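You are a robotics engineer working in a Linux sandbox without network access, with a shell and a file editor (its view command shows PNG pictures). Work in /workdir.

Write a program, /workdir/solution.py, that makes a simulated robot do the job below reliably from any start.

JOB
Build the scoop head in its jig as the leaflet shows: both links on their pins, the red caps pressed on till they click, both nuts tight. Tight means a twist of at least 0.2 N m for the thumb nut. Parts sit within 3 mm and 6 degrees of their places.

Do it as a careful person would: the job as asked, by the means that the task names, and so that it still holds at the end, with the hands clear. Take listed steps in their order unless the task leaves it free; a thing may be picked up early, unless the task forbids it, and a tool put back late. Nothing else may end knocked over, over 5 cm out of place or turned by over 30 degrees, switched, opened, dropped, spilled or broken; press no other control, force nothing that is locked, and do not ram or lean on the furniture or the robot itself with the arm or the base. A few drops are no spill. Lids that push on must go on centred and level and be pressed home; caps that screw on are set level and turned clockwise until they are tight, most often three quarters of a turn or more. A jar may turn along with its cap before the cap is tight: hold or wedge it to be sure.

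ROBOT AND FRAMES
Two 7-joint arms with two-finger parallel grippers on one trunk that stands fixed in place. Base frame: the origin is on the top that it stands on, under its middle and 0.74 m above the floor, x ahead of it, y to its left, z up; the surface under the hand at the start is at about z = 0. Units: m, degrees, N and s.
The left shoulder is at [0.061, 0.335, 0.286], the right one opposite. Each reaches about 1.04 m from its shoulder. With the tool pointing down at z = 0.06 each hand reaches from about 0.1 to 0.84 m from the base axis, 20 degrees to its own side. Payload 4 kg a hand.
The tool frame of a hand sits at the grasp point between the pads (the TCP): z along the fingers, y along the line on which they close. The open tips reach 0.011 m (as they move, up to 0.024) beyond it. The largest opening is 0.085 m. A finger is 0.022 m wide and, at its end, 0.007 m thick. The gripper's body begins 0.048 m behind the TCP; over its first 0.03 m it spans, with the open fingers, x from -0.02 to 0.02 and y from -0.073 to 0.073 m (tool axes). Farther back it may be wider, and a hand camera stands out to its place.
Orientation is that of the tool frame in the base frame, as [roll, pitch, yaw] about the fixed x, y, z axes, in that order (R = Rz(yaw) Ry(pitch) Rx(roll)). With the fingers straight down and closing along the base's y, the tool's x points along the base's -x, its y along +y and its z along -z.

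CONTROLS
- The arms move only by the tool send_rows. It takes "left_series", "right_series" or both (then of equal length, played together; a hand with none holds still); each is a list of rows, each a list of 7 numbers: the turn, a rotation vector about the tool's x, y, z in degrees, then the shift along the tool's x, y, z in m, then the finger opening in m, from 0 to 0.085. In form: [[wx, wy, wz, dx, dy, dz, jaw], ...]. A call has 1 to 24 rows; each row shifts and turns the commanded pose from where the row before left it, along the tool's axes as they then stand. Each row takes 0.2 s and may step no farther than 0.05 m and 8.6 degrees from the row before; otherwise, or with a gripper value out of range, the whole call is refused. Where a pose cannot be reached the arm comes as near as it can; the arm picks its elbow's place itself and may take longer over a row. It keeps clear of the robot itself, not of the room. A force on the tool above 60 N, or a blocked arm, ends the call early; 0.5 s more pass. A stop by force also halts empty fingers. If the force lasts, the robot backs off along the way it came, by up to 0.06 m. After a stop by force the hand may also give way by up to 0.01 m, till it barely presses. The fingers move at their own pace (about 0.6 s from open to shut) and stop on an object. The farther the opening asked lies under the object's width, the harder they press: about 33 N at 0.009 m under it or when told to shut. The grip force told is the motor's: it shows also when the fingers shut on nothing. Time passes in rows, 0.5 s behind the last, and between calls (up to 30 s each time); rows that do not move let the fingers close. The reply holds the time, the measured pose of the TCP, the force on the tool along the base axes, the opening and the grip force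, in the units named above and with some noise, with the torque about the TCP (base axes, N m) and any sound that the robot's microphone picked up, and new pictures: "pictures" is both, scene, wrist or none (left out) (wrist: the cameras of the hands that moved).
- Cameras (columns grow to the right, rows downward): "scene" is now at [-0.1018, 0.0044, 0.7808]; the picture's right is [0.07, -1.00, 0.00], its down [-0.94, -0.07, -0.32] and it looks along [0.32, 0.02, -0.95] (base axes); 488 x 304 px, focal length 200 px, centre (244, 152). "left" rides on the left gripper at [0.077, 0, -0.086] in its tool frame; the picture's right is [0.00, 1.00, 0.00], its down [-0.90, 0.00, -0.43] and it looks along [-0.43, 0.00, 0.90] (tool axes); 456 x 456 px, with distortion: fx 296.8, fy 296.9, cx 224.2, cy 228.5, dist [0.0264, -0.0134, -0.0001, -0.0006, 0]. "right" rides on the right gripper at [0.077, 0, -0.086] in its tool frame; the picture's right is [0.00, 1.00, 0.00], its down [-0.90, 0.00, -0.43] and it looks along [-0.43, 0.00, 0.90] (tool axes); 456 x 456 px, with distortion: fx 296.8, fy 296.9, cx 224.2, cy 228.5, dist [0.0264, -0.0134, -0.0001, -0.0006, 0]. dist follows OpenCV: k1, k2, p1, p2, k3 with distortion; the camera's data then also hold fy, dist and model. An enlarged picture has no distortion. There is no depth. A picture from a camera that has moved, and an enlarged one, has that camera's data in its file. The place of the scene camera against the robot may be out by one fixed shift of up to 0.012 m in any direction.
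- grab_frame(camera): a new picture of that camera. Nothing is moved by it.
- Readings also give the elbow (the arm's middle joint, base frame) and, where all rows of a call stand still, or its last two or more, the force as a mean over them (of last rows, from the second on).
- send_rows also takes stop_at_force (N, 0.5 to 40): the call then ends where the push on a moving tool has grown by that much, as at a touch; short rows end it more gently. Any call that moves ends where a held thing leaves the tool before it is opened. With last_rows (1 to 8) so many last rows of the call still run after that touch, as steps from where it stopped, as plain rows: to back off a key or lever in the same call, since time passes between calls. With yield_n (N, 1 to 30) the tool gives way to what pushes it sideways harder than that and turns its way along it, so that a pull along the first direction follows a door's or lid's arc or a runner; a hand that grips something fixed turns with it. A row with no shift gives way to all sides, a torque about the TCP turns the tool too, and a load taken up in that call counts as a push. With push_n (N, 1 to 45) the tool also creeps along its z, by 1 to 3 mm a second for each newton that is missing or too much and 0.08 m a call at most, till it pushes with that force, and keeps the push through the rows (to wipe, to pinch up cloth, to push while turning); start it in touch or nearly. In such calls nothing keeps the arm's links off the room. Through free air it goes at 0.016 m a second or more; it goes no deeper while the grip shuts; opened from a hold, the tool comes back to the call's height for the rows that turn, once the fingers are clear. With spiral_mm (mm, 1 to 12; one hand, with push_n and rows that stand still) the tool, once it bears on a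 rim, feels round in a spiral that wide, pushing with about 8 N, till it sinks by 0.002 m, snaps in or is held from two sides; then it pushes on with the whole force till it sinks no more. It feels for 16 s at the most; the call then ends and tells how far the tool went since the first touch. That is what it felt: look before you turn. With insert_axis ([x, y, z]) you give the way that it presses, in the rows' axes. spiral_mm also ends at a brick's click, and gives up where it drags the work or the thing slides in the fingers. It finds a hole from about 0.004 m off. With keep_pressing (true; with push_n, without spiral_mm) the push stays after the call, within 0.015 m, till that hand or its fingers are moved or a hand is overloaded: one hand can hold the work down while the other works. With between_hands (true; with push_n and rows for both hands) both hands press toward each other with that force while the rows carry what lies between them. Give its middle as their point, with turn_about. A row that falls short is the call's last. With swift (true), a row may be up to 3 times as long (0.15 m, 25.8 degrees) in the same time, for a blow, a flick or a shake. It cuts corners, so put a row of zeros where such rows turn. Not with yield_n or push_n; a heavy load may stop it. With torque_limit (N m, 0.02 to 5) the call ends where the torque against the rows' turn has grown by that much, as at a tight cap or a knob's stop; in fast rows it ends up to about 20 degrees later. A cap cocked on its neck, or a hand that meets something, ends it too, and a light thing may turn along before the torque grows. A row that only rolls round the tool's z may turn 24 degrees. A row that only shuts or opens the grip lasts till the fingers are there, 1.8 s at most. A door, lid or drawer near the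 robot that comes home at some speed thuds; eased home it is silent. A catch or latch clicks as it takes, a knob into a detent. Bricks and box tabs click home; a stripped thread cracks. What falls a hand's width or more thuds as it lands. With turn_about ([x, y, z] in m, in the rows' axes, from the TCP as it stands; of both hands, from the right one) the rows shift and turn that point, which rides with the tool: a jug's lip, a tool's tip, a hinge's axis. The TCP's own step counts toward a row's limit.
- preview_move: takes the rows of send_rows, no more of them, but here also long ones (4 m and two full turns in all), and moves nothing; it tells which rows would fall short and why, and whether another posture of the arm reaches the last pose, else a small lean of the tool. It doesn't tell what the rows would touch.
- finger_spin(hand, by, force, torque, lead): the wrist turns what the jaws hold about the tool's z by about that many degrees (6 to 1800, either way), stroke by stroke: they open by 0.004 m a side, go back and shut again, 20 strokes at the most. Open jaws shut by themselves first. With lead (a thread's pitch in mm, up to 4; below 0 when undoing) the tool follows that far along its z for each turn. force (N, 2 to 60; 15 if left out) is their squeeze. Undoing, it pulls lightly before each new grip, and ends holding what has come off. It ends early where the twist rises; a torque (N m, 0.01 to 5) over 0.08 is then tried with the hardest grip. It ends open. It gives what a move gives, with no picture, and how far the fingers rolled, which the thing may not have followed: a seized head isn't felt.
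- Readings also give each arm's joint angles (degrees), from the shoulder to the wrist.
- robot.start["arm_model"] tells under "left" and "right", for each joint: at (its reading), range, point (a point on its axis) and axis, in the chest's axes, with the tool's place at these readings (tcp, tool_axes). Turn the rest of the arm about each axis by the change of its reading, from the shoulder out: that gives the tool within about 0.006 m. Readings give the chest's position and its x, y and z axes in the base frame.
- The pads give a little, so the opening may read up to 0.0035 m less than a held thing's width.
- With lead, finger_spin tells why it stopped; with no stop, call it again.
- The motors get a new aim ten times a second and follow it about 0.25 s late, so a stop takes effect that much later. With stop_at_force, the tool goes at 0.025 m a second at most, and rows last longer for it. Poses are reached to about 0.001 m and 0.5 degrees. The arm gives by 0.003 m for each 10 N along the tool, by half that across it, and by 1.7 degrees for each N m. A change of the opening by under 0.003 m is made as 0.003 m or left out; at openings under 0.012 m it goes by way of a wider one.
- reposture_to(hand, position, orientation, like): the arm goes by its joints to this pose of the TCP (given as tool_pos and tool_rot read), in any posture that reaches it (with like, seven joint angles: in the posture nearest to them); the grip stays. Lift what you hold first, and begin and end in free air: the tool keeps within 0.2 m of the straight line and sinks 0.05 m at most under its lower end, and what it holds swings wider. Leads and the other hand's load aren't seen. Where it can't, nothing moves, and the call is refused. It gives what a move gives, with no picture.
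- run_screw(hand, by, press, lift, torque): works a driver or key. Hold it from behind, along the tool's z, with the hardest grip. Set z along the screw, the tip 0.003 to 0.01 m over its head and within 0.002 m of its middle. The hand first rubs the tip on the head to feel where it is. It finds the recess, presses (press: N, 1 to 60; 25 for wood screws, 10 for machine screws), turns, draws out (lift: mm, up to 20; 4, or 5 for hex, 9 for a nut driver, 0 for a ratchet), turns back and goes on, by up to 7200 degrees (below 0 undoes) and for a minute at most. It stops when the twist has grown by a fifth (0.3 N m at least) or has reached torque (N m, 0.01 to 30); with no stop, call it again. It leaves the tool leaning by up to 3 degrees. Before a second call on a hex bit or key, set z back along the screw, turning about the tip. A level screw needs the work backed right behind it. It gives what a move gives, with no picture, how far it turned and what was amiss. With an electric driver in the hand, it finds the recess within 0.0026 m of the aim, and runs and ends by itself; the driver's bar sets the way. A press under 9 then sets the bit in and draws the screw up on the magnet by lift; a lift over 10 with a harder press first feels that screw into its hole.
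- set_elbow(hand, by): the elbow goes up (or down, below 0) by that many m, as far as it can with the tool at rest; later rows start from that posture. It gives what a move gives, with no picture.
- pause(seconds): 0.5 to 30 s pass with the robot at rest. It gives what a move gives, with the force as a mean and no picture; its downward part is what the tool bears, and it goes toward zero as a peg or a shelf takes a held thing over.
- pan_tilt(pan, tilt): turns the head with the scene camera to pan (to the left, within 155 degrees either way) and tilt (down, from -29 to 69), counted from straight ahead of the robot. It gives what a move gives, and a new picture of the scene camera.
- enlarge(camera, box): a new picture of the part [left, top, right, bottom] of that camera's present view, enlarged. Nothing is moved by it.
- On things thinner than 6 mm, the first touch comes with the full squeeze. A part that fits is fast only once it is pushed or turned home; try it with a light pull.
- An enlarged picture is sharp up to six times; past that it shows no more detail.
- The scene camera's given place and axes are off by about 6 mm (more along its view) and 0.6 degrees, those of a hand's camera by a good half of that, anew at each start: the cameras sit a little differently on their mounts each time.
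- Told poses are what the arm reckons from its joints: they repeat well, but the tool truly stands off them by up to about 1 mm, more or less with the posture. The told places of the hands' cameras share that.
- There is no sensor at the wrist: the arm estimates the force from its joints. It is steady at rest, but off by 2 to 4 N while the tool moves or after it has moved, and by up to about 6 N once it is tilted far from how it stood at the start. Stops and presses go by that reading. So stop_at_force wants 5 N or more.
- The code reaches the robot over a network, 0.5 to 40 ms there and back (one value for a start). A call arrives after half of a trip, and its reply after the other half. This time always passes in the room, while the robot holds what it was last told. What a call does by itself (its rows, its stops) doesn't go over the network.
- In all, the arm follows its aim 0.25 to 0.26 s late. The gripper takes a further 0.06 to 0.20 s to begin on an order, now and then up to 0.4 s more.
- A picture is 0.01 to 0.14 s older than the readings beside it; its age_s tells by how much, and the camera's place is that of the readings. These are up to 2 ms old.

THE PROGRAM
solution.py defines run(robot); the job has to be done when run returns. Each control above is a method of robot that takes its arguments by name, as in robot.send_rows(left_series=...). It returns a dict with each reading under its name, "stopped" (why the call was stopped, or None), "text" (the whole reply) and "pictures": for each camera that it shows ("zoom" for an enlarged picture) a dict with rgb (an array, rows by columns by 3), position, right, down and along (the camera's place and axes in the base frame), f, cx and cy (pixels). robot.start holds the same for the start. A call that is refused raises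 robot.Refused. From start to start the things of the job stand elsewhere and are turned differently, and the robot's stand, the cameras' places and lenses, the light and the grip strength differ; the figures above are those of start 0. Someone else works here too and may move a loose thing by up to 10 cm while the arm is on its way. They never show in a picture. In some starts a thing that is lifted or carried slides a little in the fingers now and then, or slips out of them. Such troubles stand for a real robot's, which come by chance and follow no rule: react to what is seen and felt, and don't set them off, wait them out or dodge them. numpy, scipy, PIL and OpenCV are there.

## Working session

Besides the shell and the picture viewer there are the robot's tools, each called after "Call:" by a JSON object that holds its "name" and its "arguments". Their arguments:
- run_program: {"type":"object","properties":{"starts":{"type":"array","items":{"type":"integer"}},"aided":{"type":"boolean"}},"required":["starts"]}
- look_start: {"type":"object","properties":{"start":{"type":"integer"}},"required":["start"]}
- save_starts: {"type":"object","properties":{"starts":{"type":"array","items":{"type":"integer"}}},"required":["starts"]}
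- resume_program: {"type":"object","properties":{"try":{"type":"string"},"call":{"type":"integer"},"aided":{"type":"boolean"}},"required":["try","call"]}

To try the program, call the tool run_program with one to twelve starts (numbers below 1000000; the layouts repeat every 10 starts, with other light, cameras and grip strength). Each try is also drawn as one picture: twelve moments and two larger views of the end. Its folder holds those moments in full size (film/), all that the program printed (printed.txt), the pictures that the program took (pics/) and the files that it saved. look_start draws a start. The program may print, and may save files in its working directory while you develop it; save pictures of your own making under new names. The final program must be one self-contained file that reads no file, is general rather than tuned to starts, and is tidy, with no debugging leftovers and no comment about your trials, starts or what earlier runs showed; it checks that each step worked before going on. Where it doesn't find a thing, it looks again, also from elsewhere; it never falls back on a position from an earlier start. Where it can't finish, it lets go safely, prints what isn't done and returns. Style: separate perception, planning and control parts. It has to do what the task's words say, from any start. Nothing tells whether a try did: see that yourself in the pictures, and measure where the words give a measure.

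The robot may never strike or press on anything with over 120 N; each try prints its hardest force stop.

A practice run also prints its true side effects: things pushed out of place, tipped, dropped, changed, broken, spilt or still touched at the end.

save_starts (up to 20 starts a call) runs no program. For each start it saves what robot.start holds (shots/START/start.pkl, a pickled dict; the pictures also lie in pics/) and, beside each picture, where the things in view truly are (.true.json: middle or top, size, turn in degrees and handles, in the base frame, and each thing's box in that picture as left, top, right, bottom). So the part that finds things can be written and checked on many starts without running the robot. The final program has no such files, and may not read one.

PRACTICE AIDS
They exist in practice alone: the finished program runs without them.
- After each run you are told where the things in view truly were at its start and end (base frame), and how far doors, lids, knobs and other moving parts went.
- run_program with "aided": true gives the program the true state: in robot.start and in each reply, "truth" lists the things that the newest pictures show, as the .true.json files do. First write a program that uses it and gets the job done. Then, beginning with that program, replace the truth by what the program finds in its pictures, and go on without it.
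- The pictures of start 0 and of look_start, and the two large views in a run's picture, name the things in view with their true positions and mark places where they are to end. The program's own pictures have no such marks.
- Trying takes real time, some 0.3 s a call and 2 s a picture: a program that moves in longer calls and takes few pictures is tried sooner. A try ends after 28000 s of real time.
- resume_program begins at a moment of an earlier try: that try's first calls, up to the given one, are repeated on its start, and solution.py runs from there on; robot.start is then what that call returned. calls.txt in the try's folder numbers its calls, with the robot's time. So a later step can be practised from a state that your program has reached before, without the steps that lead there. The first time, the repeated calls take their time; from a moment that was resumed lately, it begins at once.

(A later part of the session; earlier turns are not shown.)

```bash
cd /workdir; head -c 29000 src/30_perception.py
```

```text
# =============================================================================
# Perception
# =============================================================================

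TABLE_TINT = np.array([0.71, 0.87, 1.0], np.float32)


def table_colour(rgb):
    """The colour of the blue table top, which serves as the camera's white balance."""
    pixels = rgb[::4, ::4].reshape(-1, 3).astype(np.float32) + 1
    pixels = pixels[pixels[:, 2] > 0.6 * np.median(pixels[:, 2])]
    blueness = np.log(pixels[:, 2] / pixels[:, 0])
    return np.median(pixels[abs(blueness - np.percentile(blueness, 93)) < 0.1], axis=0)


def colour_flags(rgb, table):
    """For each pixel, the colours that it may be, as bits."""
    image = cv2.GaussianBlur(rgb.astype(np.float32), (0, 0), 0.7) * (TABLE_TINT / table)
    r, g, b = cv2.split(image + np.float32(0.01))
    most, least = np.maximum(np.maximum(r, g), b), np.minimum(np.minimum(r, g), b)
    bluish = (b > 1.19 * r) & (b < 1.85 * r) & (b > 1.03 * g) & (g > 1.05 * r)

    def spread(values):
        small = cv2.resize(values.astype(np.float32), (32, 32), interpolation=cv2.INTER_AREA)
        return cv2.resize(cv2.GaussianBlur(small, (0, 0), 2), rgb.shape[1::-1])

    sample = bluish & (b > 0.4)
    level = most * (spread(sample) + 0.02) / (spread(sample * b) + 0.02)
    warmth, hue = (r - b) / r, (g - b) / np.maximum(r - b, 1e-3)
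    neutral = most - least < 0.17 * most + 0.01
    blue, green = bluish & (level > 0.42), (g > 1.2 * np.maximum(r, b)) & (level > 0.15)
    lit = level > 0.13
    tests = {
        BLUE: blue, NOT_BLUE: ~blue, GREEN: green,
        NEUTRAL: neutral, PALE: neutral & (level > 0.75), WHITE: neutral & (level > 1.1),
        DARK: (level < 0.42) & (most - least < 0.13) | neutral & (level < 0.66),
        RED: lit & (g < 0.6 * r) & (warmth > 0.4) & (hue < 0.17),
        ORANGE: lit & (warmth > 0.5) & (hue >= 0.17) & (hue < 0.47),
        YELLOW: lit & (hue < 1.2) & (warmth > 0.36) & (hue > np.maximum(0.5, 0.86 - 0.45 * warmth)),
        WOOD: (level > 0.3) & (warmth > 0.22) & (warmth < 0.68) & (hue > 0.4) & (hue < 0.72),
    }
    flags = np.zeros(rgb.shape[:2], np.uint16)
    for flag, test in tests.items():
        flags |= test * np.uint16(flag)
    return flags


def without_lines(mask, width):
    """The mask, less all that is thinner than this many pixels."""
    brush = cv2.getStructuringElement(cv2.MORPH_ELLIPSE, (int(width) | 1,) * 2)
    return cv2.morphologyEx(mask.astype(np.uint8), cv2.MORPH_OPEN, brush)


class View:
    """A picture without distortion, the camera's pose and the robot's parts in front of it."""

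    def __init__(self, rgb, pose, focal, centre, table, robot_balls):
        self.rgb, self.pose, self.focal, self.centre = rgb, pose, focal, np.asarray(centre, float)
        self.table, self.size = table, np.array(rgb.shape[1::-1])
        self.robot_balls = robot_balls[carry(inv(pose), robot_balls[:, :3])[:, 2] > 0]
        self.robot_balls = self.robot_balls[np.linalg.norm(self.robot_balls[:, :3] - self.eye, axis=1)
                                            > self.robot_balls[:, 3] + 1]

    @property
    def eye(self):
        return self.pose[:3, 3]

    def project(self, points):
        seen = (points - self.eye) @ self.pose[:3, :3]
        return self.centre + self.focal * seen[..., :2] / np.maximum(seen[..., 2:], 1.0)

    def ground(self, pixels, z=0.0):
        """Where the rays through these pixels meet the level z."""
        rays = at_height((np.atleast_2d(pixels) - self.centre) / self.focal, 1) @ self.pose[:3, :3].T
        return self.eye + rays * (z - self.eye[2]) / np.minimum(rays[:, 2:], -1e-3)

    def scale(self, point):
        """Pixels for each millimetre at that point."""
        return self.focal / max(1.0, (point - self.eye) @ self.pose[:3, 2])

    def contains(self, pixels, border=0):
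        return ((pixels >= border) & (pixels <= self.size - 1 - border)).all(-1)

    @cached_property
    def flags(self):
        return self.colours.copy()

    @cached_property
    def colours(self):
        flags = colour_flags(self.rgb, self.table)
        ring = circle(0, 0, 1, 10)
        for *middle, radius in self.robot_balls:
            ray = middle - self.eye
            distance = np.linalg.norm(ray)
            if ray @ self.pose[:3, 2] > max(1.2 * radius, 0.3 * distance):
                across = np.linalg.svd(ray[None])[2][1:]
                self._block(flags, middle + ring @ across * radius / math.sqrt(1 - (radius / distance) ** 2))
        return flags

    def _block(self, flags, points):
        pixels = np.clip(self.project(points), -2e4, 2e4)
        cv2.fillConvexPoly(flags, cv2.convexHull(np.round(pixels).astype(np.int32)), BLOCKED)

    def blank_out(self, thing, margin):
        """Leaves a known thing out of the search for others."""
        outward = np.sign(thing.shape.corners - thing.shape.centre)
        points = carry(thing.pose, thing.shape.corners + margin * outward)
        points = points[(points - self.eye) @ self.pose[:3, 2] > 5]
        if len(points) > 2:
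            self._block(self.flags, points)

    def flags_at(self, points, flags=None):
        pixels = self.project(points)
        u, v = np.moveaxis(np.clip(np.round(pixels), 0, self.size - 1).astype(int), -1, 0)
        return np.where(self.contains(pixels), (self.flags if flags is None else flags)[v, u], BLOCKED)

    def blobs(self, paint, z, thinnest=0.0):
        """The middle, at height z, and the area of each patch of a colour."""
        mask = without_lines(self.flags & paint > 0, thinnest * self.scale(self.ground(self.size / 2)[0]))
        _, _, stats, middles = cv2.connectedComponentsWithStats(mask)
        big = np.flatnonzero(stats[1:, cv2.CC_STAT_AREA] >= 10) + 1
        return [(point, area / self.scale(point) ** 2) for point, area
                in zip(self.ground(middles[big], z), stats[big, cv2.CC_STAT_AREA])]


# ---- finding things by their colours ----------------------------------------

def colour_scores(view, shape, poses):
    """How well the shape's colours agree with the picture at each pose, from 0 to 1."""
    points = shape.marks @ poses[:, :3, :3].transpose(0, 2, 1) + poses[:, None, :3, 3]
    flags = view.flags_at(points)
    return np.where(flags == BLOCKED, 0.5, flags & shape.mark_paints > 0).mean(1)


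def search_colours(view, shape, anchor, span, rest=np.eye(4)):
    """The pose, resting like `rest` with the anchor near that point, whose colours agree best."""
    offset = carry(rest, shape.anchor)[:2]
    upright = lean_of(rest) < 1
    period = shape.symmetry if upright else 360
    step, turn_step = shape.grain, min(20.0, math.degrees(1.5 * shape.grain / shape.radius))

    def best_of(middle, reach, step, yaws):
        ticks = np.arange(-round(reach / step), round(reach / step) + 1) * step
        places = middle + np.array(list(itertools.product(ticks, ticks)))
        found = []
        for yaw in yaws:
            poses = np.tile(turn(2, yaw) @ shift(*-offset) @ rest, (len(places), 1, 1))
            poses[:, :2, 3] += places
            scores = colour_scores(view, shape, poses)
            place = places[scores >= scores.max() - 1e-9].mean(0)
            found.append((scores.max(), yaw, place))
        return max(found, key=lambda item: item[0])

    _, yaw, place = best_of(anchor[:2], span, step, np.arange(0, period or 1, turn_step))
    guesses = [yaw, yaw + 180] if period == 360 else [yaw]
    nudges = np.array([0, -1, 1, -2, 2, -3, 3] if period else [0]) * turn_step / 3
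    _, yaw, place = max((best_of(place, step * 4 / 3, step / 3, guess + nudges) for guess in guesses),
                        key=lambda item: item[0])
    return flat(*place, 0, yaw) @ shift(*-offset) @ rest


def colour_match(view, thing):
    """The share of a thing that is in view, and how surely that share shows it."""
    shape = thing.shape
    flags = view.flags_at(carry(thing.pose, shape.marks))
    seen = flags != BLOCKED
    if not seen.any():
        return 0.0, 0.0
    inside = (flags & shape.mark_paints > 0)[seen].mean()
    hull = cv2.convexHull(carry(thing.pose, shape.corners)[:, :2].astype(np.float32))[:, 0]
    outward = hull - hull.mean(0)
    outward *= (3 + shape.grain) / np.hypot(*outward.T)[:, None]
    around = at_height(hull + outward, thing.centre[2])
    around = np.r_[around, (around + np.roll(around, 1, 0)) / 2]
    flags = view.flags_at(around[~thing.solids.grown(2).hide(view.eye, around)])
    spill = (flags & CLUES[shape][0] > 0).mean() if len(flags) else 0.0
    return float(seen.mean()), float(inside - max(0.0, spill - 0.25))


# ---- measuring things by their edges ----------------------------------------

@dataclass
class Fit:
    pose: np.ndarray
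    information: np.ndarray     # what the pictures alone tell of a step in the thing's frame
    support: float              # the share of the expected edges that were found


def firmness(*spreads):
    """The information matrix of a pose known to within these shifts and turns."""
    return np.diag(1.0 / np.square(spreads))


def seek_edges(view, pixels, normals, reach):
    """For each pixel the offset along its normal of the likeliest edge, and its contrast."""
    step = max(0.5, reach / 10)
    ticks = np.arange(-round(reach / step) - 2, round(reach / step) + 3) * step
    low = np.clip(pixels.min(0) - 2 * reach - 6, 0, view.size - 2).astype(int)
    high = np.clip(pixels.max(0) + 2 * reach + 6, 0, view.size).astype(int)
    image = np.sqrt(view.rgb[low[1]:high[1], low[0]:high[0]].astype(np.float32) + 8) * 16
    image = cv2.GaussianBlur(image, (0, 0), max(0.7, 0.9 * step))
    tangents = normals[:, ::-1] * (-1, 1)
    profiles = 0
    for aside in (-3 * step, 0, 3 * step):
        spots = ((pixels - low + aside * tangents)[:, None] + ticks[:, None] * normals[:, None]).astype(np.float32)
        profiles += cv2.remap(image, spots, None, cv2.INTER_CUBIC, borderMode=cv2.BORDER_REPLICATE) / 3
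    slopes = np.linalg.norm(profiles[:, 2:] - profiles[:, :-2], axis=2)
    before, here, after = slopes[:, :-2], slopes[:, 1:-1], slopes[:, 2:]
    merit = ((here >= before) & (here > after)) * here * np.exp(-0.5 * (ticks[2:-2] / (0.6 * reach)) ** 2)
    best = np.arange(len(pixels)), merit.argmax(1)
    bend = np.minimum(before[best] - 2 * here[best] + after[best], -1e-6)
    offsets = ticks[2:-2][best[1]] + step * np.clip(0.5 * (before[best] - after[best]) / bend, -1, 1)
    return offsets, here[best] * (merit[best] > 0)


def match_edges(view, shape, pose, reach, others):
    """Pairs the shape's visible edge samples with edges of the picture."""
    eye = carry(inv(pose), view.eye)
    edges = shape.edges_from(eye)
    edges = edges[~shape.solids.grown(-0.15).hide(eye, edges[:, :3])]
    points = carry(pose, edges[:, :3])
    pixels = view.project(points)
    scale = view.scale(carry(pose, shape.centre))
    along = (view.project(points + 0.1 * edges[:, 3:6] @ pose[:3, :3].T) - pixels) / 0.1
    length = np.hypot(*along.T)
    keep = view.contains(pixels, 4) & (length > 0.2 * scale)
    keep[keep] = ~(others.hide(view.eye, points[keep]) | balls_hide(view.robot_balls, view.eye, points[keep]))
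    if keep.sum() < 6:
        return None
    normals = along[keep][:, ::-1] * (-1, 1) / length[keep, None]
    window = max(1.5, reach * scale)
    offsets, contrast = seek_edges(view, pixels[keep], normals, window)
    weights = edges[keep, 6] * np.minimum(length[keep] / scale, 1)
    trust = np.clip((contrast - 2) / 8, 0, 1)
    return dict(view=view, points=edges[keep, :3], normals=normals, weights=weights, trust=trust, scale=scale,
                targets=pixels[keep] + offsets[:, None] * normals, window=window)


def edge_errors(match, pose):
    """The pixel errors of matched edges, and how they change with a step in the thing's frame."""
    view, normals = match["view"], match["normals"]
    relative = inv(view.pose) @ pose
    seen = carry(relative, match["points"])
    flat_seen = seen[:, :2] / seen[:, 2:]
    errors = ((view.centre + view.focal * flat_seen - match["targets"]) * normals).sum(1)
    pull = (np.c_[normals, -(normals * flat_seen).sum(1)] * view.focal / seen[:, 2:]) @ relative[:3, :3]
    return errors, np.c_[pull, np.radians(np.cross(match["points"], pull))]


def fit_edges(views, shape, guess, prior, reach, others=Solids()):
    """Refines a pose on the edges in some pictures. The guess may be off by `reach`."""
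    pose, information, support = guess, np.zeros((6, 6)), 0.0
    others = others.grown(0.3)
    for window in (reach, reach / 2, max(reach / 4, 0.6), 0.6):
        matches = [match for view in views if (match := match_edges(view, shape, pose, window, others))]
        if not matches:
            return Fit(guess, np.zeros((6, 6)), 0.0)
        for _ in range(4):
            information, gradient, found, expected = np.zeros((6, 6)), np.zeros(6), 0.0, 0.0
            for match in matches:
                errors, slopes = edge_errors(match, pose)
                noise = math.hypot(0.4, shape.roughness * match["scale"])
                agreement = match["trust"] / (1 + (errors / max(noise, match["window"] / 4)) ** 2)
                weights = match["weights"] * agreement / noise ** 2 * min(1.0, 30 / match["weights"].sum())
                information += slopes.T @ (slopes * weights[:, None])
                gradient += slopes.T @ (errors * weights)
                found += match["weights"] @ ((abs(errors) < 2 * noise) & (match["trust"] > 0.15))
                expected += match["weights"].sum()
            pose = pose @ from_step(-np.linalg.solve(information + prior,
                                                     gradient + prior @ to_step(inv(guess) @ pose)))
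            support = found / expected
    return Fit(pose, information, support)


# ---- finding how a thing lies from its outline ------------------------------

def lookalikes(shape, things):
    """The things that have the shape's colour."""
    return [thing for thing in things if thing.shape.patch_paints[0] == shape.patch_paints[0]]


def outline_planes(view, shape, paint, middle, known):
    """The planes through the eye that touch the patch of a colour round a point, facing outward."""
    count, ray = 48, middle - view.eye
    spacing = (1.2 * shape.radius + 20) / count
    ticks = np.arange(-count, count + 1) * spacing
    across = np.linalg.svd(ray[None])[2][1:]
    rays = ray + np.stack(np.meshgrid(ticks, ticks, indexing="ij"), -1) @ across
    flags = view.flags_at(view.eye + rays, view.colours)
    shown, unknown = flags & paint > 0, flags == BLOCKED
    unknown[shown] = solids_of(lookalikes(shape, known)).grown(1).hide(view.eye, view.eye + 1.6 * rays[shown])
    mask = cv2.morphologyEx((shown & ~unknown).astype(np.uint8), cv2.MORPH_CLOSE, np.ones((3, 3)))
    size = round(0.26 * shape.sizes[0] / spacing)
    mask = without_lines(mask, size)
    labels = cv2.connectedComponents(mask)[1]
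    nearness = np.exp(-(ticks[:, None] ** 2 + ticks ** 2) / shape.radius ** 2)
    sizes = np.bincount(labels.ravel(), (nearness * mask).ravel())
    cells = np.argwhere((sizes > 0.2 * sizes.max())[labels])
    if len(cells) < 20:
        return np.empty((0, 4))
    ways = circle(0, 0, 1, 20)
    ends = tuple(cells[(cells @ ways.T).argmax(0)].T)
    cut = cv2.dilate(np.pad(unknown[1:-1, 1:-1], 1, constant_values=True).astype(np.uint8), np.ones((size + 4,) * 2))
    outward = ways @ across
    normals = outward - ray * ((outward * rays[ends]).sum(1) / (ray @ ray))[:, None]
    normals /= np.linalg.norm(normals, axis=1)[:, None]
    return np.c_[normals, -normals @ view.eye][cut[ends] == 0]


def fit_between(planes, shape, rotations, middle):
    """For each rotation, the pose that fits best between the planes and the table, and by how much it misses."""
    def reach(normals, corners):
        return ((normals @ rotations).astype(np.float32) @ (corners - shape.centre).T.astype(np.float32)).max(2)

    down = np.array([(0, 0, -1.0)] * 3)
    normals = np.r_[planes[:, :3], down]
    gaps = -np.c_[planes @ (*middle, 1) + reach(planes[:, :3], shape.painted_corners),
                  reach(down, shape.corners) - middle[2]]
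    weights, slack = np.ones_like(gaps), 0.03 * shape.radius + 0.5
    for _ in range(4):
        stiffness = np.einsum("nj,ja,jb->nab", weights, normals, normals, optimize=True) + 0.02 * np.eye(3)
        steps = np.linalg.solve(stiffness, ((weights * gaps) @ normals)[..., None])[..., 0]
        errors = (gaps - steps @ normals.T) / slack
        weights = 1 / (1 + errors ** 2)
        weights[errors[:, -1] < 0, -3:] = 5
    poses = np.tile(np.eye(4), (len(rotations), 1, 1))
    poses[:, :3, :3], poses[:, :3, 3] = rotations, middle + steps - rotations @ shape.centre
    return poses, np.log1p(errors[:, :-2] ** 2).mean(1)


def outline_guesses(views, shape, paint, middle, known):
    """Unlike poses in which the shape has about the outline that the views show round a point."""
    def best_of(rotations, count, nudges):
        misses = fit_between(planes, shape, rotations, middle)[1]
        for _ in range(count):
            best = rotations[misses.argmin()]
            misses[(rotations * best).sum(1)[:, 0 if shape.symmetry else 2:].min(1) > 0.92] = np.inf
            for size in (5, 2):
                nearby = Rotation.from_rotvec(size * nudges, degrees=True).as_matrix() @ best
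                poses, errors = fit_between(planes, shape, nearby, middle)
                best = nearby[errors.argmin()]
            yield poses[errors.argmin()]

    planes = np.concatenate([outline_planes(view, shape, paint, middle, known) for view in views])
    if len(planes) < 6:
        return
    angles = itertools.product(range(0, 360, 15), range(0, 91 if shape.reversible else 181, 15),
                               range(0, shape.symmetry or 1, 15))
    nudges = np.array(list(itertools.product((0, -1, 1), repeat=3)))
    yield from best_of(Rotation.from_euler("ZYZ", list(angles), degrees=True).as_matrix(), 16, nudges)
    for rest in shape.rests:
        yield from best_of(np.array([turn(2, yaw)[:3, :3] @ rest for yaw in range(0, 360, 10)]), 2, nudges[:3])


def half_turns(shape, pose):
    """The poses that a part's outline hardly tells from this one."""
    middle = (shape.painted_corners.min(0) + shape.painted_corners.max(0)) / 2
    return [pose @ shift(*middle) @ turn(axis, 180) @ shift(*-middle) for axis in range(3)]


def fit_fallen(views, shape, middle, known, guesses=()):
    """Fits a part that may lie in any way at about that point."""
    def refined(pose, reach):
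        fit = fit_edges(views, shape.fallen, pose, prior, reach, others)
        corners = carry(fit.pose, shape.corners)
        sunk = -min(corners[:, 2].min(), others.distance(corners).min())
        return replace(fit, support=fit.support - 0.04 * max(0.0, sunk - 1))

    def best(count, poses, reach):
        return sorted((refined(pose, reach) for pose in poses), key=lambda fit: -fit.support)[:count]

    others = solids_of(known).grown(-1)
    prior, wide = firmness(3, 3, 3, 8, 8, 8 if shape.symmetry else 0.1), 2 + shape.radius / 15
    fits = best(6, [*guesses, *(pose for paint in shape.patch_paints
                                for pose in outline_guesses(views, shape, paint, middle, known))], wide)
    fits += best(3, [pose for fit in fits[:2] for pose in half_turns(shape, fit.pose)], wide)
    fit = next(iter(best(1, [fit.pose for fit in fits], 1.5)), Fit(shift(*middle), np.zeros((6, 6)), 0.0))
    if shape.reversible and lean_of(fit.pose) > 90:
        fit.pose = half_turns(shape, fit.pose)[0]
    return fit


# ---- the table and what stands on it ----------------------------------------

@dataclass
class Table:
    pose: np.ndarray
    half: np.ndarray

    def inset(self, points):
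        """How far inside the edge of the top the points are."""
        return (self.half - abs(carry(inv(self.pose), points)[..., :2])).min(-1)

    def grid(self, spacing):
        xs, ys = (np.arange(spacing / 2 - half, half, spacing) for half in self.half)
        return carry(self.pose, at_height(np.array(list(itertools.product(xs, ys))), 0))


def find_table(view):
    mask = cv2.morphologyEx((view.flags & BLUE > 0).astype(np.uint8), cv2.MORPH_OPEN, np.ones((9, 9)))
    outlines = cv2.findContours(mask, cv2.RETR_EXTERNAL, cv2.CHAIN_APPROX_SIMPLE)[0]
    largest = max(map(cv2.contourArea, outlines))
    pixels = np.concatenate([line[:, 0] for line in outlines if cv2.contourArea(line) > 0.04 * largest])
    hull = cv2.approxPolyDP(cv2.convexHull(pixels), 4, True)[:, 0]
    corners = view.ground(hull)[:, :2]
    sides = np.roll(corners, -1, 0) - corners
    weights = (sides ** 2).sum(1) * view.contains((hull + np.roll(hull, -1, 0)) / 2, 10)
    angles = np.degrees(np.arctan2(sides[:, 1], sides[:, 0]))
    offsets = wrap(4 * (angles - angles[:, None])) / 4
    votes = weights * (abs(offsets) < 3)
    best = votes.sum(1).argmax()
    axes = turn(2, angles[best] + np.average(offsets[best], weights=votes[best]))
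    low, high = (pick(corners @ axes[:2, :2], axis=0) for pick in (np.min, np.max))
    return Table(axes @ shift(*(low + high) / 2), (high - low) / 2)


def find_leaflet(view, table):
    places = table.grid(20)
    places = places[table.inset(places) > 70]
    best_score, best = 0.0, None
    for yaw in range(0, 360, 4):
        poses = np.tile(turn(2, yaw), (len(places), 1, 1))
        poses[:, :3, 3] = places
        feet = places[:, None] + carry(poses[0], LEAFLET.corners * (1, 1, 0)) - places[0]
        facing = (view.eye - places) @ poses[0, :3, 1] < 0
        poses = poses[(table.inset(feet).min(1) > -40) & facing]
        if len(poses):
            scores = colour_scores(view, LEAFLET, poses)
            if scores.max() > best_score:
                best_score, best = scores.max(), poses[scores.argmax()]
    if best_score < 0.7:
        return None
    return Thing(LEAFLET, fit_edges([view], LEAFLET, best, firmness(20, 20, 3, 0.3, 0.3, 4), 20).pose)


# The colour that gives each kind of thing away, and the range of its patch's area.
CLUES = {JIG: (WOOD, 1500, 30000), BOARD: (WOOD, 4000, 30000), COVER: (GREEN, 1200, 12000),
         JAWS[1]: (YELLOW, 200, 1100), JAWS[-1]: (YELLOW, 200, 1100), SLIDER: (PALE, 700, 7000),
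         LINK: (ORANGE, 120, 2200), CAP: (RED, 50, 500), BUSH: (YELLOW, 25, 400), NUT: (DARK, 250, 1500)}


def either_way(shape, pose):
    """The cover's outline does not tell which way round it lies."""
    return [pose, pose @ shift(*shape.centre) @ turn(2, 180) @ shift(*-shape.centre)] if shape is COVER else [pose]


def best_fit(views, shape, guesses, prior, reach, others=Solids()):
    return max((fit_edges(views, shape, guess, prior, reach, others) for guess in guesses),
               key=lambda fit: fit.support)


def resting_level(view, shape, point):
    """How high a part lies, going by the colours round it: the table, a board or the cover."""
    flags = view.flags_at(point + at_height(circle(0, 0, min(shape.radius + 4, 24), 24), 0))
    if (flags & (WOOD | GREEN) > 0).sum() <= 0.6 * (flags & BLUE > 0).sum():
        return 0.0
    return 15.0 if shape is LINK else 8.0


def identify(view, shape, point, rest):
    """The thing that lies like `rest` where the picture shows that point, and how sure that is; or None."""
    point = view.ground(view.project(point), carry(rest, shape.anchor)[2])[0]
    pose = search_colours(view, shape, point, 0.4 * shape.radius, rest)
    share, sureness = colour_match(view, Thing(shape, pose))
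    if share < 0.3 or sureness < 0.6:
        return None
    prior = firmness(5, 5, 1.5, 0.5, 0.5, 3 if shape.symmetry else 0.1)
    fit = best_fit([view], shape, either_way(shape, pose), prior, shape.grain)
    share, sureness = colour_match(view, Thing(shape, fit.pose))
    least_share, least_support = (0.45, 0.56) if shape in (NUT, SLIDER) else (0.3, 0.35)
    if share < least_share or sureness < 0.7 or fit.support < least_support:
        return None
    return Thing(shape, fit.pose), sureness + fit.support + 0.2 * share


def find_things(view, shapes, table):
    """The things of these kinds that a picture shows, with how sure each is."""
    found = []
    for shape in shapes:
        paint, least, most = CLUES[shape]
        for point, area in view.blobs(paint, shape.anchor[2]):
            if least < area < most and table.inset(point) > -20:
                level = 0.0 if shape in (JIG, BOARD, COVER) else resting_level(view, shape, point)
                finding = identify(view, shape, point, shift(z=level))
                if not finding and not shape.symmetry:
                    finding = identify(view, shape, point, raised(tipped(shape, turn(1, 90)), level))
                found += [finding] if finding else []
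    kept = []
    for thing, sureness in sorted(found, key=lambda item: -item[1] - item[0].shape.radius / 400):
        if not any(overlap(thing, other) for other, _ in kept):
            kept.append((thing, sureness))
    return kept


def alike(a, b):
    """Whether two findings are the same thing."""
    return a.shape is b.shape and math.dist(a.centre, b.centre) < 14 + a.shape.radius / 2


def overlap(a, b):
    """Whether two findings claim the same place. Small parts may lie on flat ones."""
    small, large = sorted((a, b), key=lambda thing: thing.shape.radius)
    if large.shape in (BOARD, COVER) and small.shape is not large.shape:
        return False
    return large.solids.distance([small.centre])[0] < 3


class Scene:
    """What is known of the table: the loose things on it and the parts already in the jig."""

    def __init__(self, view):
        self.table = find_table(view)
        self.leaflet = find_leaflet(view, self.table)
        self.jig = None
        self.loose = []
        self.decoys = []        # what looked like a part from afar, but is none
        self.fitted = {}        # by step, with poses in the jig's frame
        self.cells = self.table.grid(20)
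        self.seen, self.bare = np.zeros((2, len(self.cells)), bool)

    def assembly(self):
        if self.jig is None:
            return []
        return [self.jig] + [Thing(part.shape, self.jig.pose @ part.pose) for part in self.fitted.values()]

    def of_kind(self, shape):
        return [thing for thing in self.loose if thing.shape is shape]

    def nearest(self, shape, point, within):
        near = [thing for thing in self.of_kind(shape) if math.dist(thing.centre, point) < within]
        return min(near, key=lambda thing: math.dist(thing.centre, point), default=None)

    def correct(self, offset):
        """Shifts all that is known, once it is clear how far off the head camera is."""
        for thing in filter(None, [self.table, self.leaflet, *self.loose, *self.decoys]):
            thing.pose = shift(*offset) @ thing.pose
        self.cells += offset

    def riders(self, part):
        """The loose parts that lie on this one."""
        return [thing for thing in self.loose if part.shape.symmetry and not thing.shape.symmetry
                and part.solids.distance([(*thing.centre[:2], part.centre[2])])[0] < 4]

    def update(self, view):
        """Replaces what was known of the part of the table that the picture shows."""
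        if self.leaflet:
            view.blank_out(self.leaflet, 10)
        if self.jig is None:
            self.jig = next((jig for jig, _ in find_things(view, [JIG], self.table)), None)
        for thing in self.assembly():
            view.blank_out(thing, 3)
        placed = [part.shape for part in self.fitted.values()]
        wanted = [BOARD] + [shape for shape, count in PARTS_LIST.items() if placed.count(shape) < count]
        found = [thing for thing, _ in find_things(view, wanted, self.table)
                 if not any(alike(thing, decoy) for decoy in self.decoys)]
        screens = solids_of(thing for thing in found if thing.shape.height > 20).grown(-1)

        def still_believed(old):
            if old.shape not in wanted or any(alike(new, old) or overlap(new, old) for new in found):
                return False
            points = np.r_[carry(old.pose, old.shape.marks), old.centre + at_height(circle(0, 0, 22, 12), 0)]
            return ((view.flags_at(points) == BLOCKED) | screens.hide(view.eye, points)).mean() > 0.05

        self.loose = [thing for thing in self.loose if still_believed(thing)] + found
        flags = view.flags_at(self.cells[:, None] + at_height(np.r_[circle(0, 0, 9, 8), [(0, 0)]], 0))
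        shown = (flags != BLOCKED).all(1) & ~screens.hide(view.eye, self.cells)
        self.bare[shown] = (flags[shown] & BLUE > 0).all(1)
        self.seen |= shown & (view.flags_at(self.cells[:, None] + at_height(circle(0, 0, 22, 6), 10)) != BLOCKED).all(1)

    def surroundings(self, part):
        """What is known to stand about a part."""
        return self.assembly() + [thing for thing in self.loose if thing is not part and thing.shape is not BOARD
                                  and not alike
```

```bash
cd /workdir; tail -c +28900 src/30_perception.py; cat src/40_kinematics.py
```

```text
ose if thing is not part and thing.shape is not BOARD
                                  and not alike(thing, part) and (thing.sure or not overlap(thing, part))]

    def suspects(self, view, shape):
        """What may be a fallen part of this kind, on the table or on the jig; the likeliest first."""
        known = self.assembly() + [thing for thing in self.loose if thing.sure or thing.shape.radius > shape.radius]
        view.flags = view.colours.copy()
        for thing in lookalikes(shape, known) + [self.leaflet] * bool(self.leaflet):
            view.blank_out(thing, 1.5)
        (thickness, width, length), ground, found = shape.sizes, solids_of(known), []
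        for paint in shape.patch_paints[:2]:
            for point, area in view.blobs(paint, thickness / 2, thickness / 4):
                ray = np.linspace(view.ground(view.project(point), SAFE_LEVEL)[0], point, 50)
                point = ray[np.argmax(np.r_[ground.distance(ray[1:] - (0, 0, 2)) < 0, True])]
                if (0.2 * thickness < area / length < 1.8 * width and self.table.inset(point) > 0
                        and not any(alike(Thing(shape, shift(*point - shape.centre)), other)
                                    for other in self.decoys + [thing for _, thing in found])):
                    fit = fit_fallen([view], shape, point, known)
                    found.append((fit.support, Thing(shape, fit.pose)))
        self.debug = found
        return [thing for support, thing in sorted(found, key=lambda item: -item[0]) if support > 0.55]

    def sight_jig(self, view, guesses):
        """Fits the jig in a picture from a camera that may sit some way off its place."""
        guesses = guesses + [search_colours(view, JIG, carry(self.jig.pose, JIG.anchor), 40)]
        guesses += [self.jig.pose @ shift(x) for x in (0, -12, 12)]
        return best_fit([view], JIG, guesses, firmness(8, 8, 8, 1, 1, 3), 8, solids_of(self.assembly()[1:]))

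    def measure_loose(self, views, part):
        """Refits a loose part in some close views. Returns whether it is there."""
        others = solids_of([thing for thing in self.loose if thing is not part and thing.shape is not BOARD
                            and not alike(thing, part)] + self.assembly()).grown(-1)
        fit = fit_loose(views, part, others)
        if fit.support > 0.6:
            part.pose = fit.pose
            self.loose = [thing for thing in self.loose if thing is not part] + [part]
        return fit.support > 0.6

    def dismiss(self, part):
        self.loose = [thing for thing in self.loose if thing is not part]
        self.decoys.append(part)

    def measure_jig(self, views, others=Solids()):
        """Refits the jig. Returns whether it was found about where it was."""
        others += solids_of(self.assembly()[1:] + [thing for thing in self.loose if thing.shape.height > 30])
        fit = fit_edges(views, JIG, self.jig.pose, firmness(1.5, 1.5, 0.35, 0.05, 0.05, 0.3), 2.5, others)
        if fit.support > 0.4:
            self.jig.pose = fit.pose
        return fit.support > 0.4

    def measure_fitted(self, views, name, prior, others=Solids()):
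        """Fits a part in the jig; the result is in the jig's frame."""
        part = self.fitted[name]
        others += solids_of([self.jig] + [Thing(other.shape, self.jig.pose @ other.pose)
                                          for other in self.fitted.values() if other is not part]).grown(-0.5)
        fit = fit_edges(views, part.shape, self.jig.pose @ part.pose, prior, 3, others)
        return Fit(inv(self.jig.pose) @ fit.pose, fit.information, fit.support)

    def measure_linkage(self, views, others=Solids()):
        """Refits the parts that can still move in the jig: the jaws turn and the slider slides."""
        for name, part in self.fitted.items():
            if part.shape is SLIDER or part.shape in JAWS.values():
                slide, play, swing = (2, 0.3, 0.3) if part.shape is SLIDER else (0.1, 0.1, 1.5)
                fit = self.measure_fitted(views, name, firmness(slide, play, 0.1, 0.03, 0.03, swing), others)
                if fit.support > 0.5:
                    part.pose = fit.pose


def fit_loose(views, part, others):
    """Fits a part that lies flat on the table or on something low, or else leans or has toppled."""
    shape, view = part.shape, views[0]

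    def in_line(pose):
        """The pose, moved until the first view shows it where it shows the part."""
        centre = carry(pose, shape.centre)
        return shift(*view.ground(view.project(part.centre), centre[2])[0] - centre) @ pose

    levels = [part.pose[2, 3]] if part.centre[2] - shape.centre[2] > 20 else (0, 8, 15)[:2 + (shape is LINK)]
    spin = 3 if shape.symmetry else 0.1
    fit = best_fit(views, shape, [in_line(pose) for level in levels
                                  for pose in either_way(shape, flat(z=level, yaw=yaw_of(part.pose)))],
                   firmness(3, 3, 0.8, 0.05, 0.05, spin), 3, others)
    if fit.support > 0.86:
        return fit
    guesses = [part.pose, fit.pose]
    if not shape.symmetry:
        turns = [turn(2, yaw) @ turn(1, tilt) for tilt in (25, 55, 90, 120) for yaw in range(0, 360, 30)]
        guesses += [in_line(raised(tipped(shape, rotation), 2)) for rotation in turns + [turn(1, 180)]]
    prior = firmness(3, 3, 3, 12, 12, spin)
    fits = sorted((fit_edges(views, shape, guess, prior, 3, others) for guess in guesses), key=lambda fit: -fit.support)
    askew = max((fit_edges(views, shape, fit.pose, prior, 1.5, others) for fit in fits[:6]),
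                key=lambda fit: fit.support - lean_of(fit.pose) / 2000)
    return askew if askew.support > fit.support + 0.08 else fit


def fit_held(view, held, tool):
    """Fits a part in the fingers; they fix it along their closing line, but it may have slid between them."""
    shape = held.shape
    swing = 3 if shape in JAWS.values() else 0.5 if shape.symmetry else 0.1
    fit = fit_edges([view], shape, tool @ held.pose, firmness(1.5, 0.5, 0.8, 0.3, 0.7, swing), 2)
    if fit.support > 0.75:
        return fit
    slides = itertools.product((-5, 0, 5), (-3, 0, 4), (-8, 0, 8))
    guesses = [tool @ shift(x, 0, z + 20) @ turn(1, tilt) @ shift(z=-20) @ held.pose for x, z, tilt in slides]
    slid = best_fit([view], shape, guesses, firmness(3, 0.5, 2, 0.3, 4, 2 * swing), 3)
    return slid if slid.support > fit.support + 0.12 else fit


def calibrate(mount, sightings):
    """Finds how the camera sits on the hand, and where the jig is; None if the sightings disagree.

    Each sighting is the tool's pose and a fit of the jig that was made with the old mount.
    """
    def errors(x):
        jig = jig_pose @ from_step(x[6:])
        steps = [x[:6] / (3, 3, 3, 0.4, 0.4, 0.4), [jig[2, 3] / 0.5, jig[2, 0] / 0.002, jig[2, 1] / 0.002]]
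        steps += [whiten @ to_step(inv(jig) @ tool @ mount @ from_step(x[:6]) @ seen) for tool, seen, whiten in terms]
        return np.concatenate(steps)

    jig_pose = sightings[0][1].pose
    wobble = np.linalg.inv(firmness(0.2, 0.2, 0.2, 0.05, 0.05, 0.05))
    terms = [(tool, inv(tool @ mount) @ fit.pose,
              np.linalg.cholesky(np.linalg.inv(np.linalg.inv(fit.information) + wobble)).T)
             for tool, fit in sightings]
    x = least_squares(errors, np.zeros(12), loss="soft_l1", f_scale=2.0).x
    mount, jig_pose = mount @ from_step(x[:6]), jig_pose @ from_step(x[6:])
    misses = [np.linalg.norm((inv(jig_pose) @ tool @ mount @ seen)[:3, 3]) for tool, seen, _ in terms]
    return (mount, jig_pose) if np.median(misses) < 1.5 else None
# =============================================================================
# Planning
# =============================================================================

DOWN = turn(0, 180)     # the tool pointing down, its camera toward +x


class ArmModel:
    """An arm's joints and outline, good to about a centimetre."""

    def __init__(self, name, shoulder):
        self.name, self.shoulder = name, np.asarray(shoulder, float)
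        self.sign = 1 if name == "right" else -1
        foot = self.shoulder * (1, 1, 0)
        self.column = np.r_[beads(foot, foot + (0, 0, 200), 47, 8), beads(foot - (30, 0, 0), foot - (30, 0, -80), 36),
                            [(*self.shoulder, 70)]]

    def frames(self, joints):
        """The elbow's place and the tool's pose."""
        q, s = joints, self.sign
        elbow = shift(*self.shoulder) @ turn(2, s * q[0]) @ turn(1, q[1]) @ shift(z=UPPER_ARM)
        wrist = elbow @ turn(2, -s * q[2]) @ turn(1, q[3]) @ shift(z=FOREARM)
        tool = wrist @ turn(2, -s * q[4]) @ turn(1, q[5]) @ turn(2, 180 - s * q[6]) @ shift(z=WRIST_TO_TCP)
        return elbow[:3, 3], tool

    def posture(self, tool):
        """The joint angles, with the elbow on top, that give this pose; None beyond the arm's length."""
        x, y, z = tool[:3, 3] - WRIST_TO_TCP * tool[:3, 2] - self.shoulder
        span = math.sqrt(x * x + y * y + z * z)
        if not 130 < span < UPPER_ARM + FOREARM:
            return None
        azimuth = math.degrees(math.atan2(y, x))
        lift = math.acos((UPPER_ARM ** 2 + span ** 2 - FOREARM ** 2) / (2 * UPPER_ARM * span))
        upper = math.degrees(math.atan2(math.hypot(x, y), z) - lift)
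        bend = math.degrees(math.acos((span ** 2 - UPPER_ARM ** 2 - FOREARM ** 2) / (2 * UPPER_ARM * FOREARM)))
        w = turn(1, -upper - bend) @ turn(2, -azimuth) @ tool @ turn(2, 180)
        wrist = np.degrees([math.atan2(w[1, 2], w[0, 2]), math.acos(np.clip(w[2, 2], -1, 1)),
                            math.atan2(w[2, 1], -w[2, 0])])
        s = self.sign
        return np.array([s * azimuth, upper, 0.0, bend, -s * wrist[0], wrist[1], -s * wrist[2]])

    def slack(self, tool):
        """By how many degrees the joint nearest its end could still turn."""
        q = self.posture(tool)
        if q is None:
            return -180.0
        return float(min(170 - abs(q[0]), q[1] + 25, q[3] - 14, 145 - q[3] + 3, 170 - abs(q[4]),
                         q[5] - 8, 117 - q[5], 178 - abs(q[6])))

    def limb_balls(self, tool, elbow=None):
        """The upper arm and the forearm."""
        if elbow is None:
            elbow = self.frames(self.posture(tool))[0]
        wrist = tool[:3, 3] - WRIST_TO_TCP * tool[:3, 2]
        return np.r_[beads(self.shoulder, elbow, 56, 9)[1:], [(*elbow, 68)], beads(elbow, wrist, 52, 7)]

    def body(self, tool, hand, elbow=None):
        """The limbs and the hand, given as balls in the tool frame."""
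        return np.r_[self.limb_balls(tool, elbow), carry_balls(tool, hand)]

    def to_polar(self, tool):
        """The wrist's bearing and radius, the TCP's height, the tool's lean (two values) and spin."""
        x, y, _ = tool[:3, 3] - WRIST_TO_TCP * tool[:3, 2] - self.shoulder
        bearing = math.degrees(math.atan2(y, x))
        local = turn(2, -bearing) @ tool @ DOWN
        axis = np.array([-local[1, 2], local[0, 2]])
        lean = axis / max(np.hypot(*axis), 1e-9) * lean_of(local)
        spin = yaw_of(from_step([0, 0, 0, *-lean, 0]) @ local)
        return np.array([bearing, math.hypot(x, y), tool[2, 3], *lean, spin])

    def from_polar(self, polar):
        bearing, radius, height, *lean, spin = polar
        tool = (shift(*self.shoulder) @ turn(2, bearing) @ shift(radius) @ from_step([0, 0, 0, *lean, 0])
                @ turn(2, spin) @ DOWN @ shift(z=WRIST_TO_TCP))
        tool[2, 3] = height
        return tool


def hand_balls(opening):
    return np.r_[finger_balls(opening), PALM]
```

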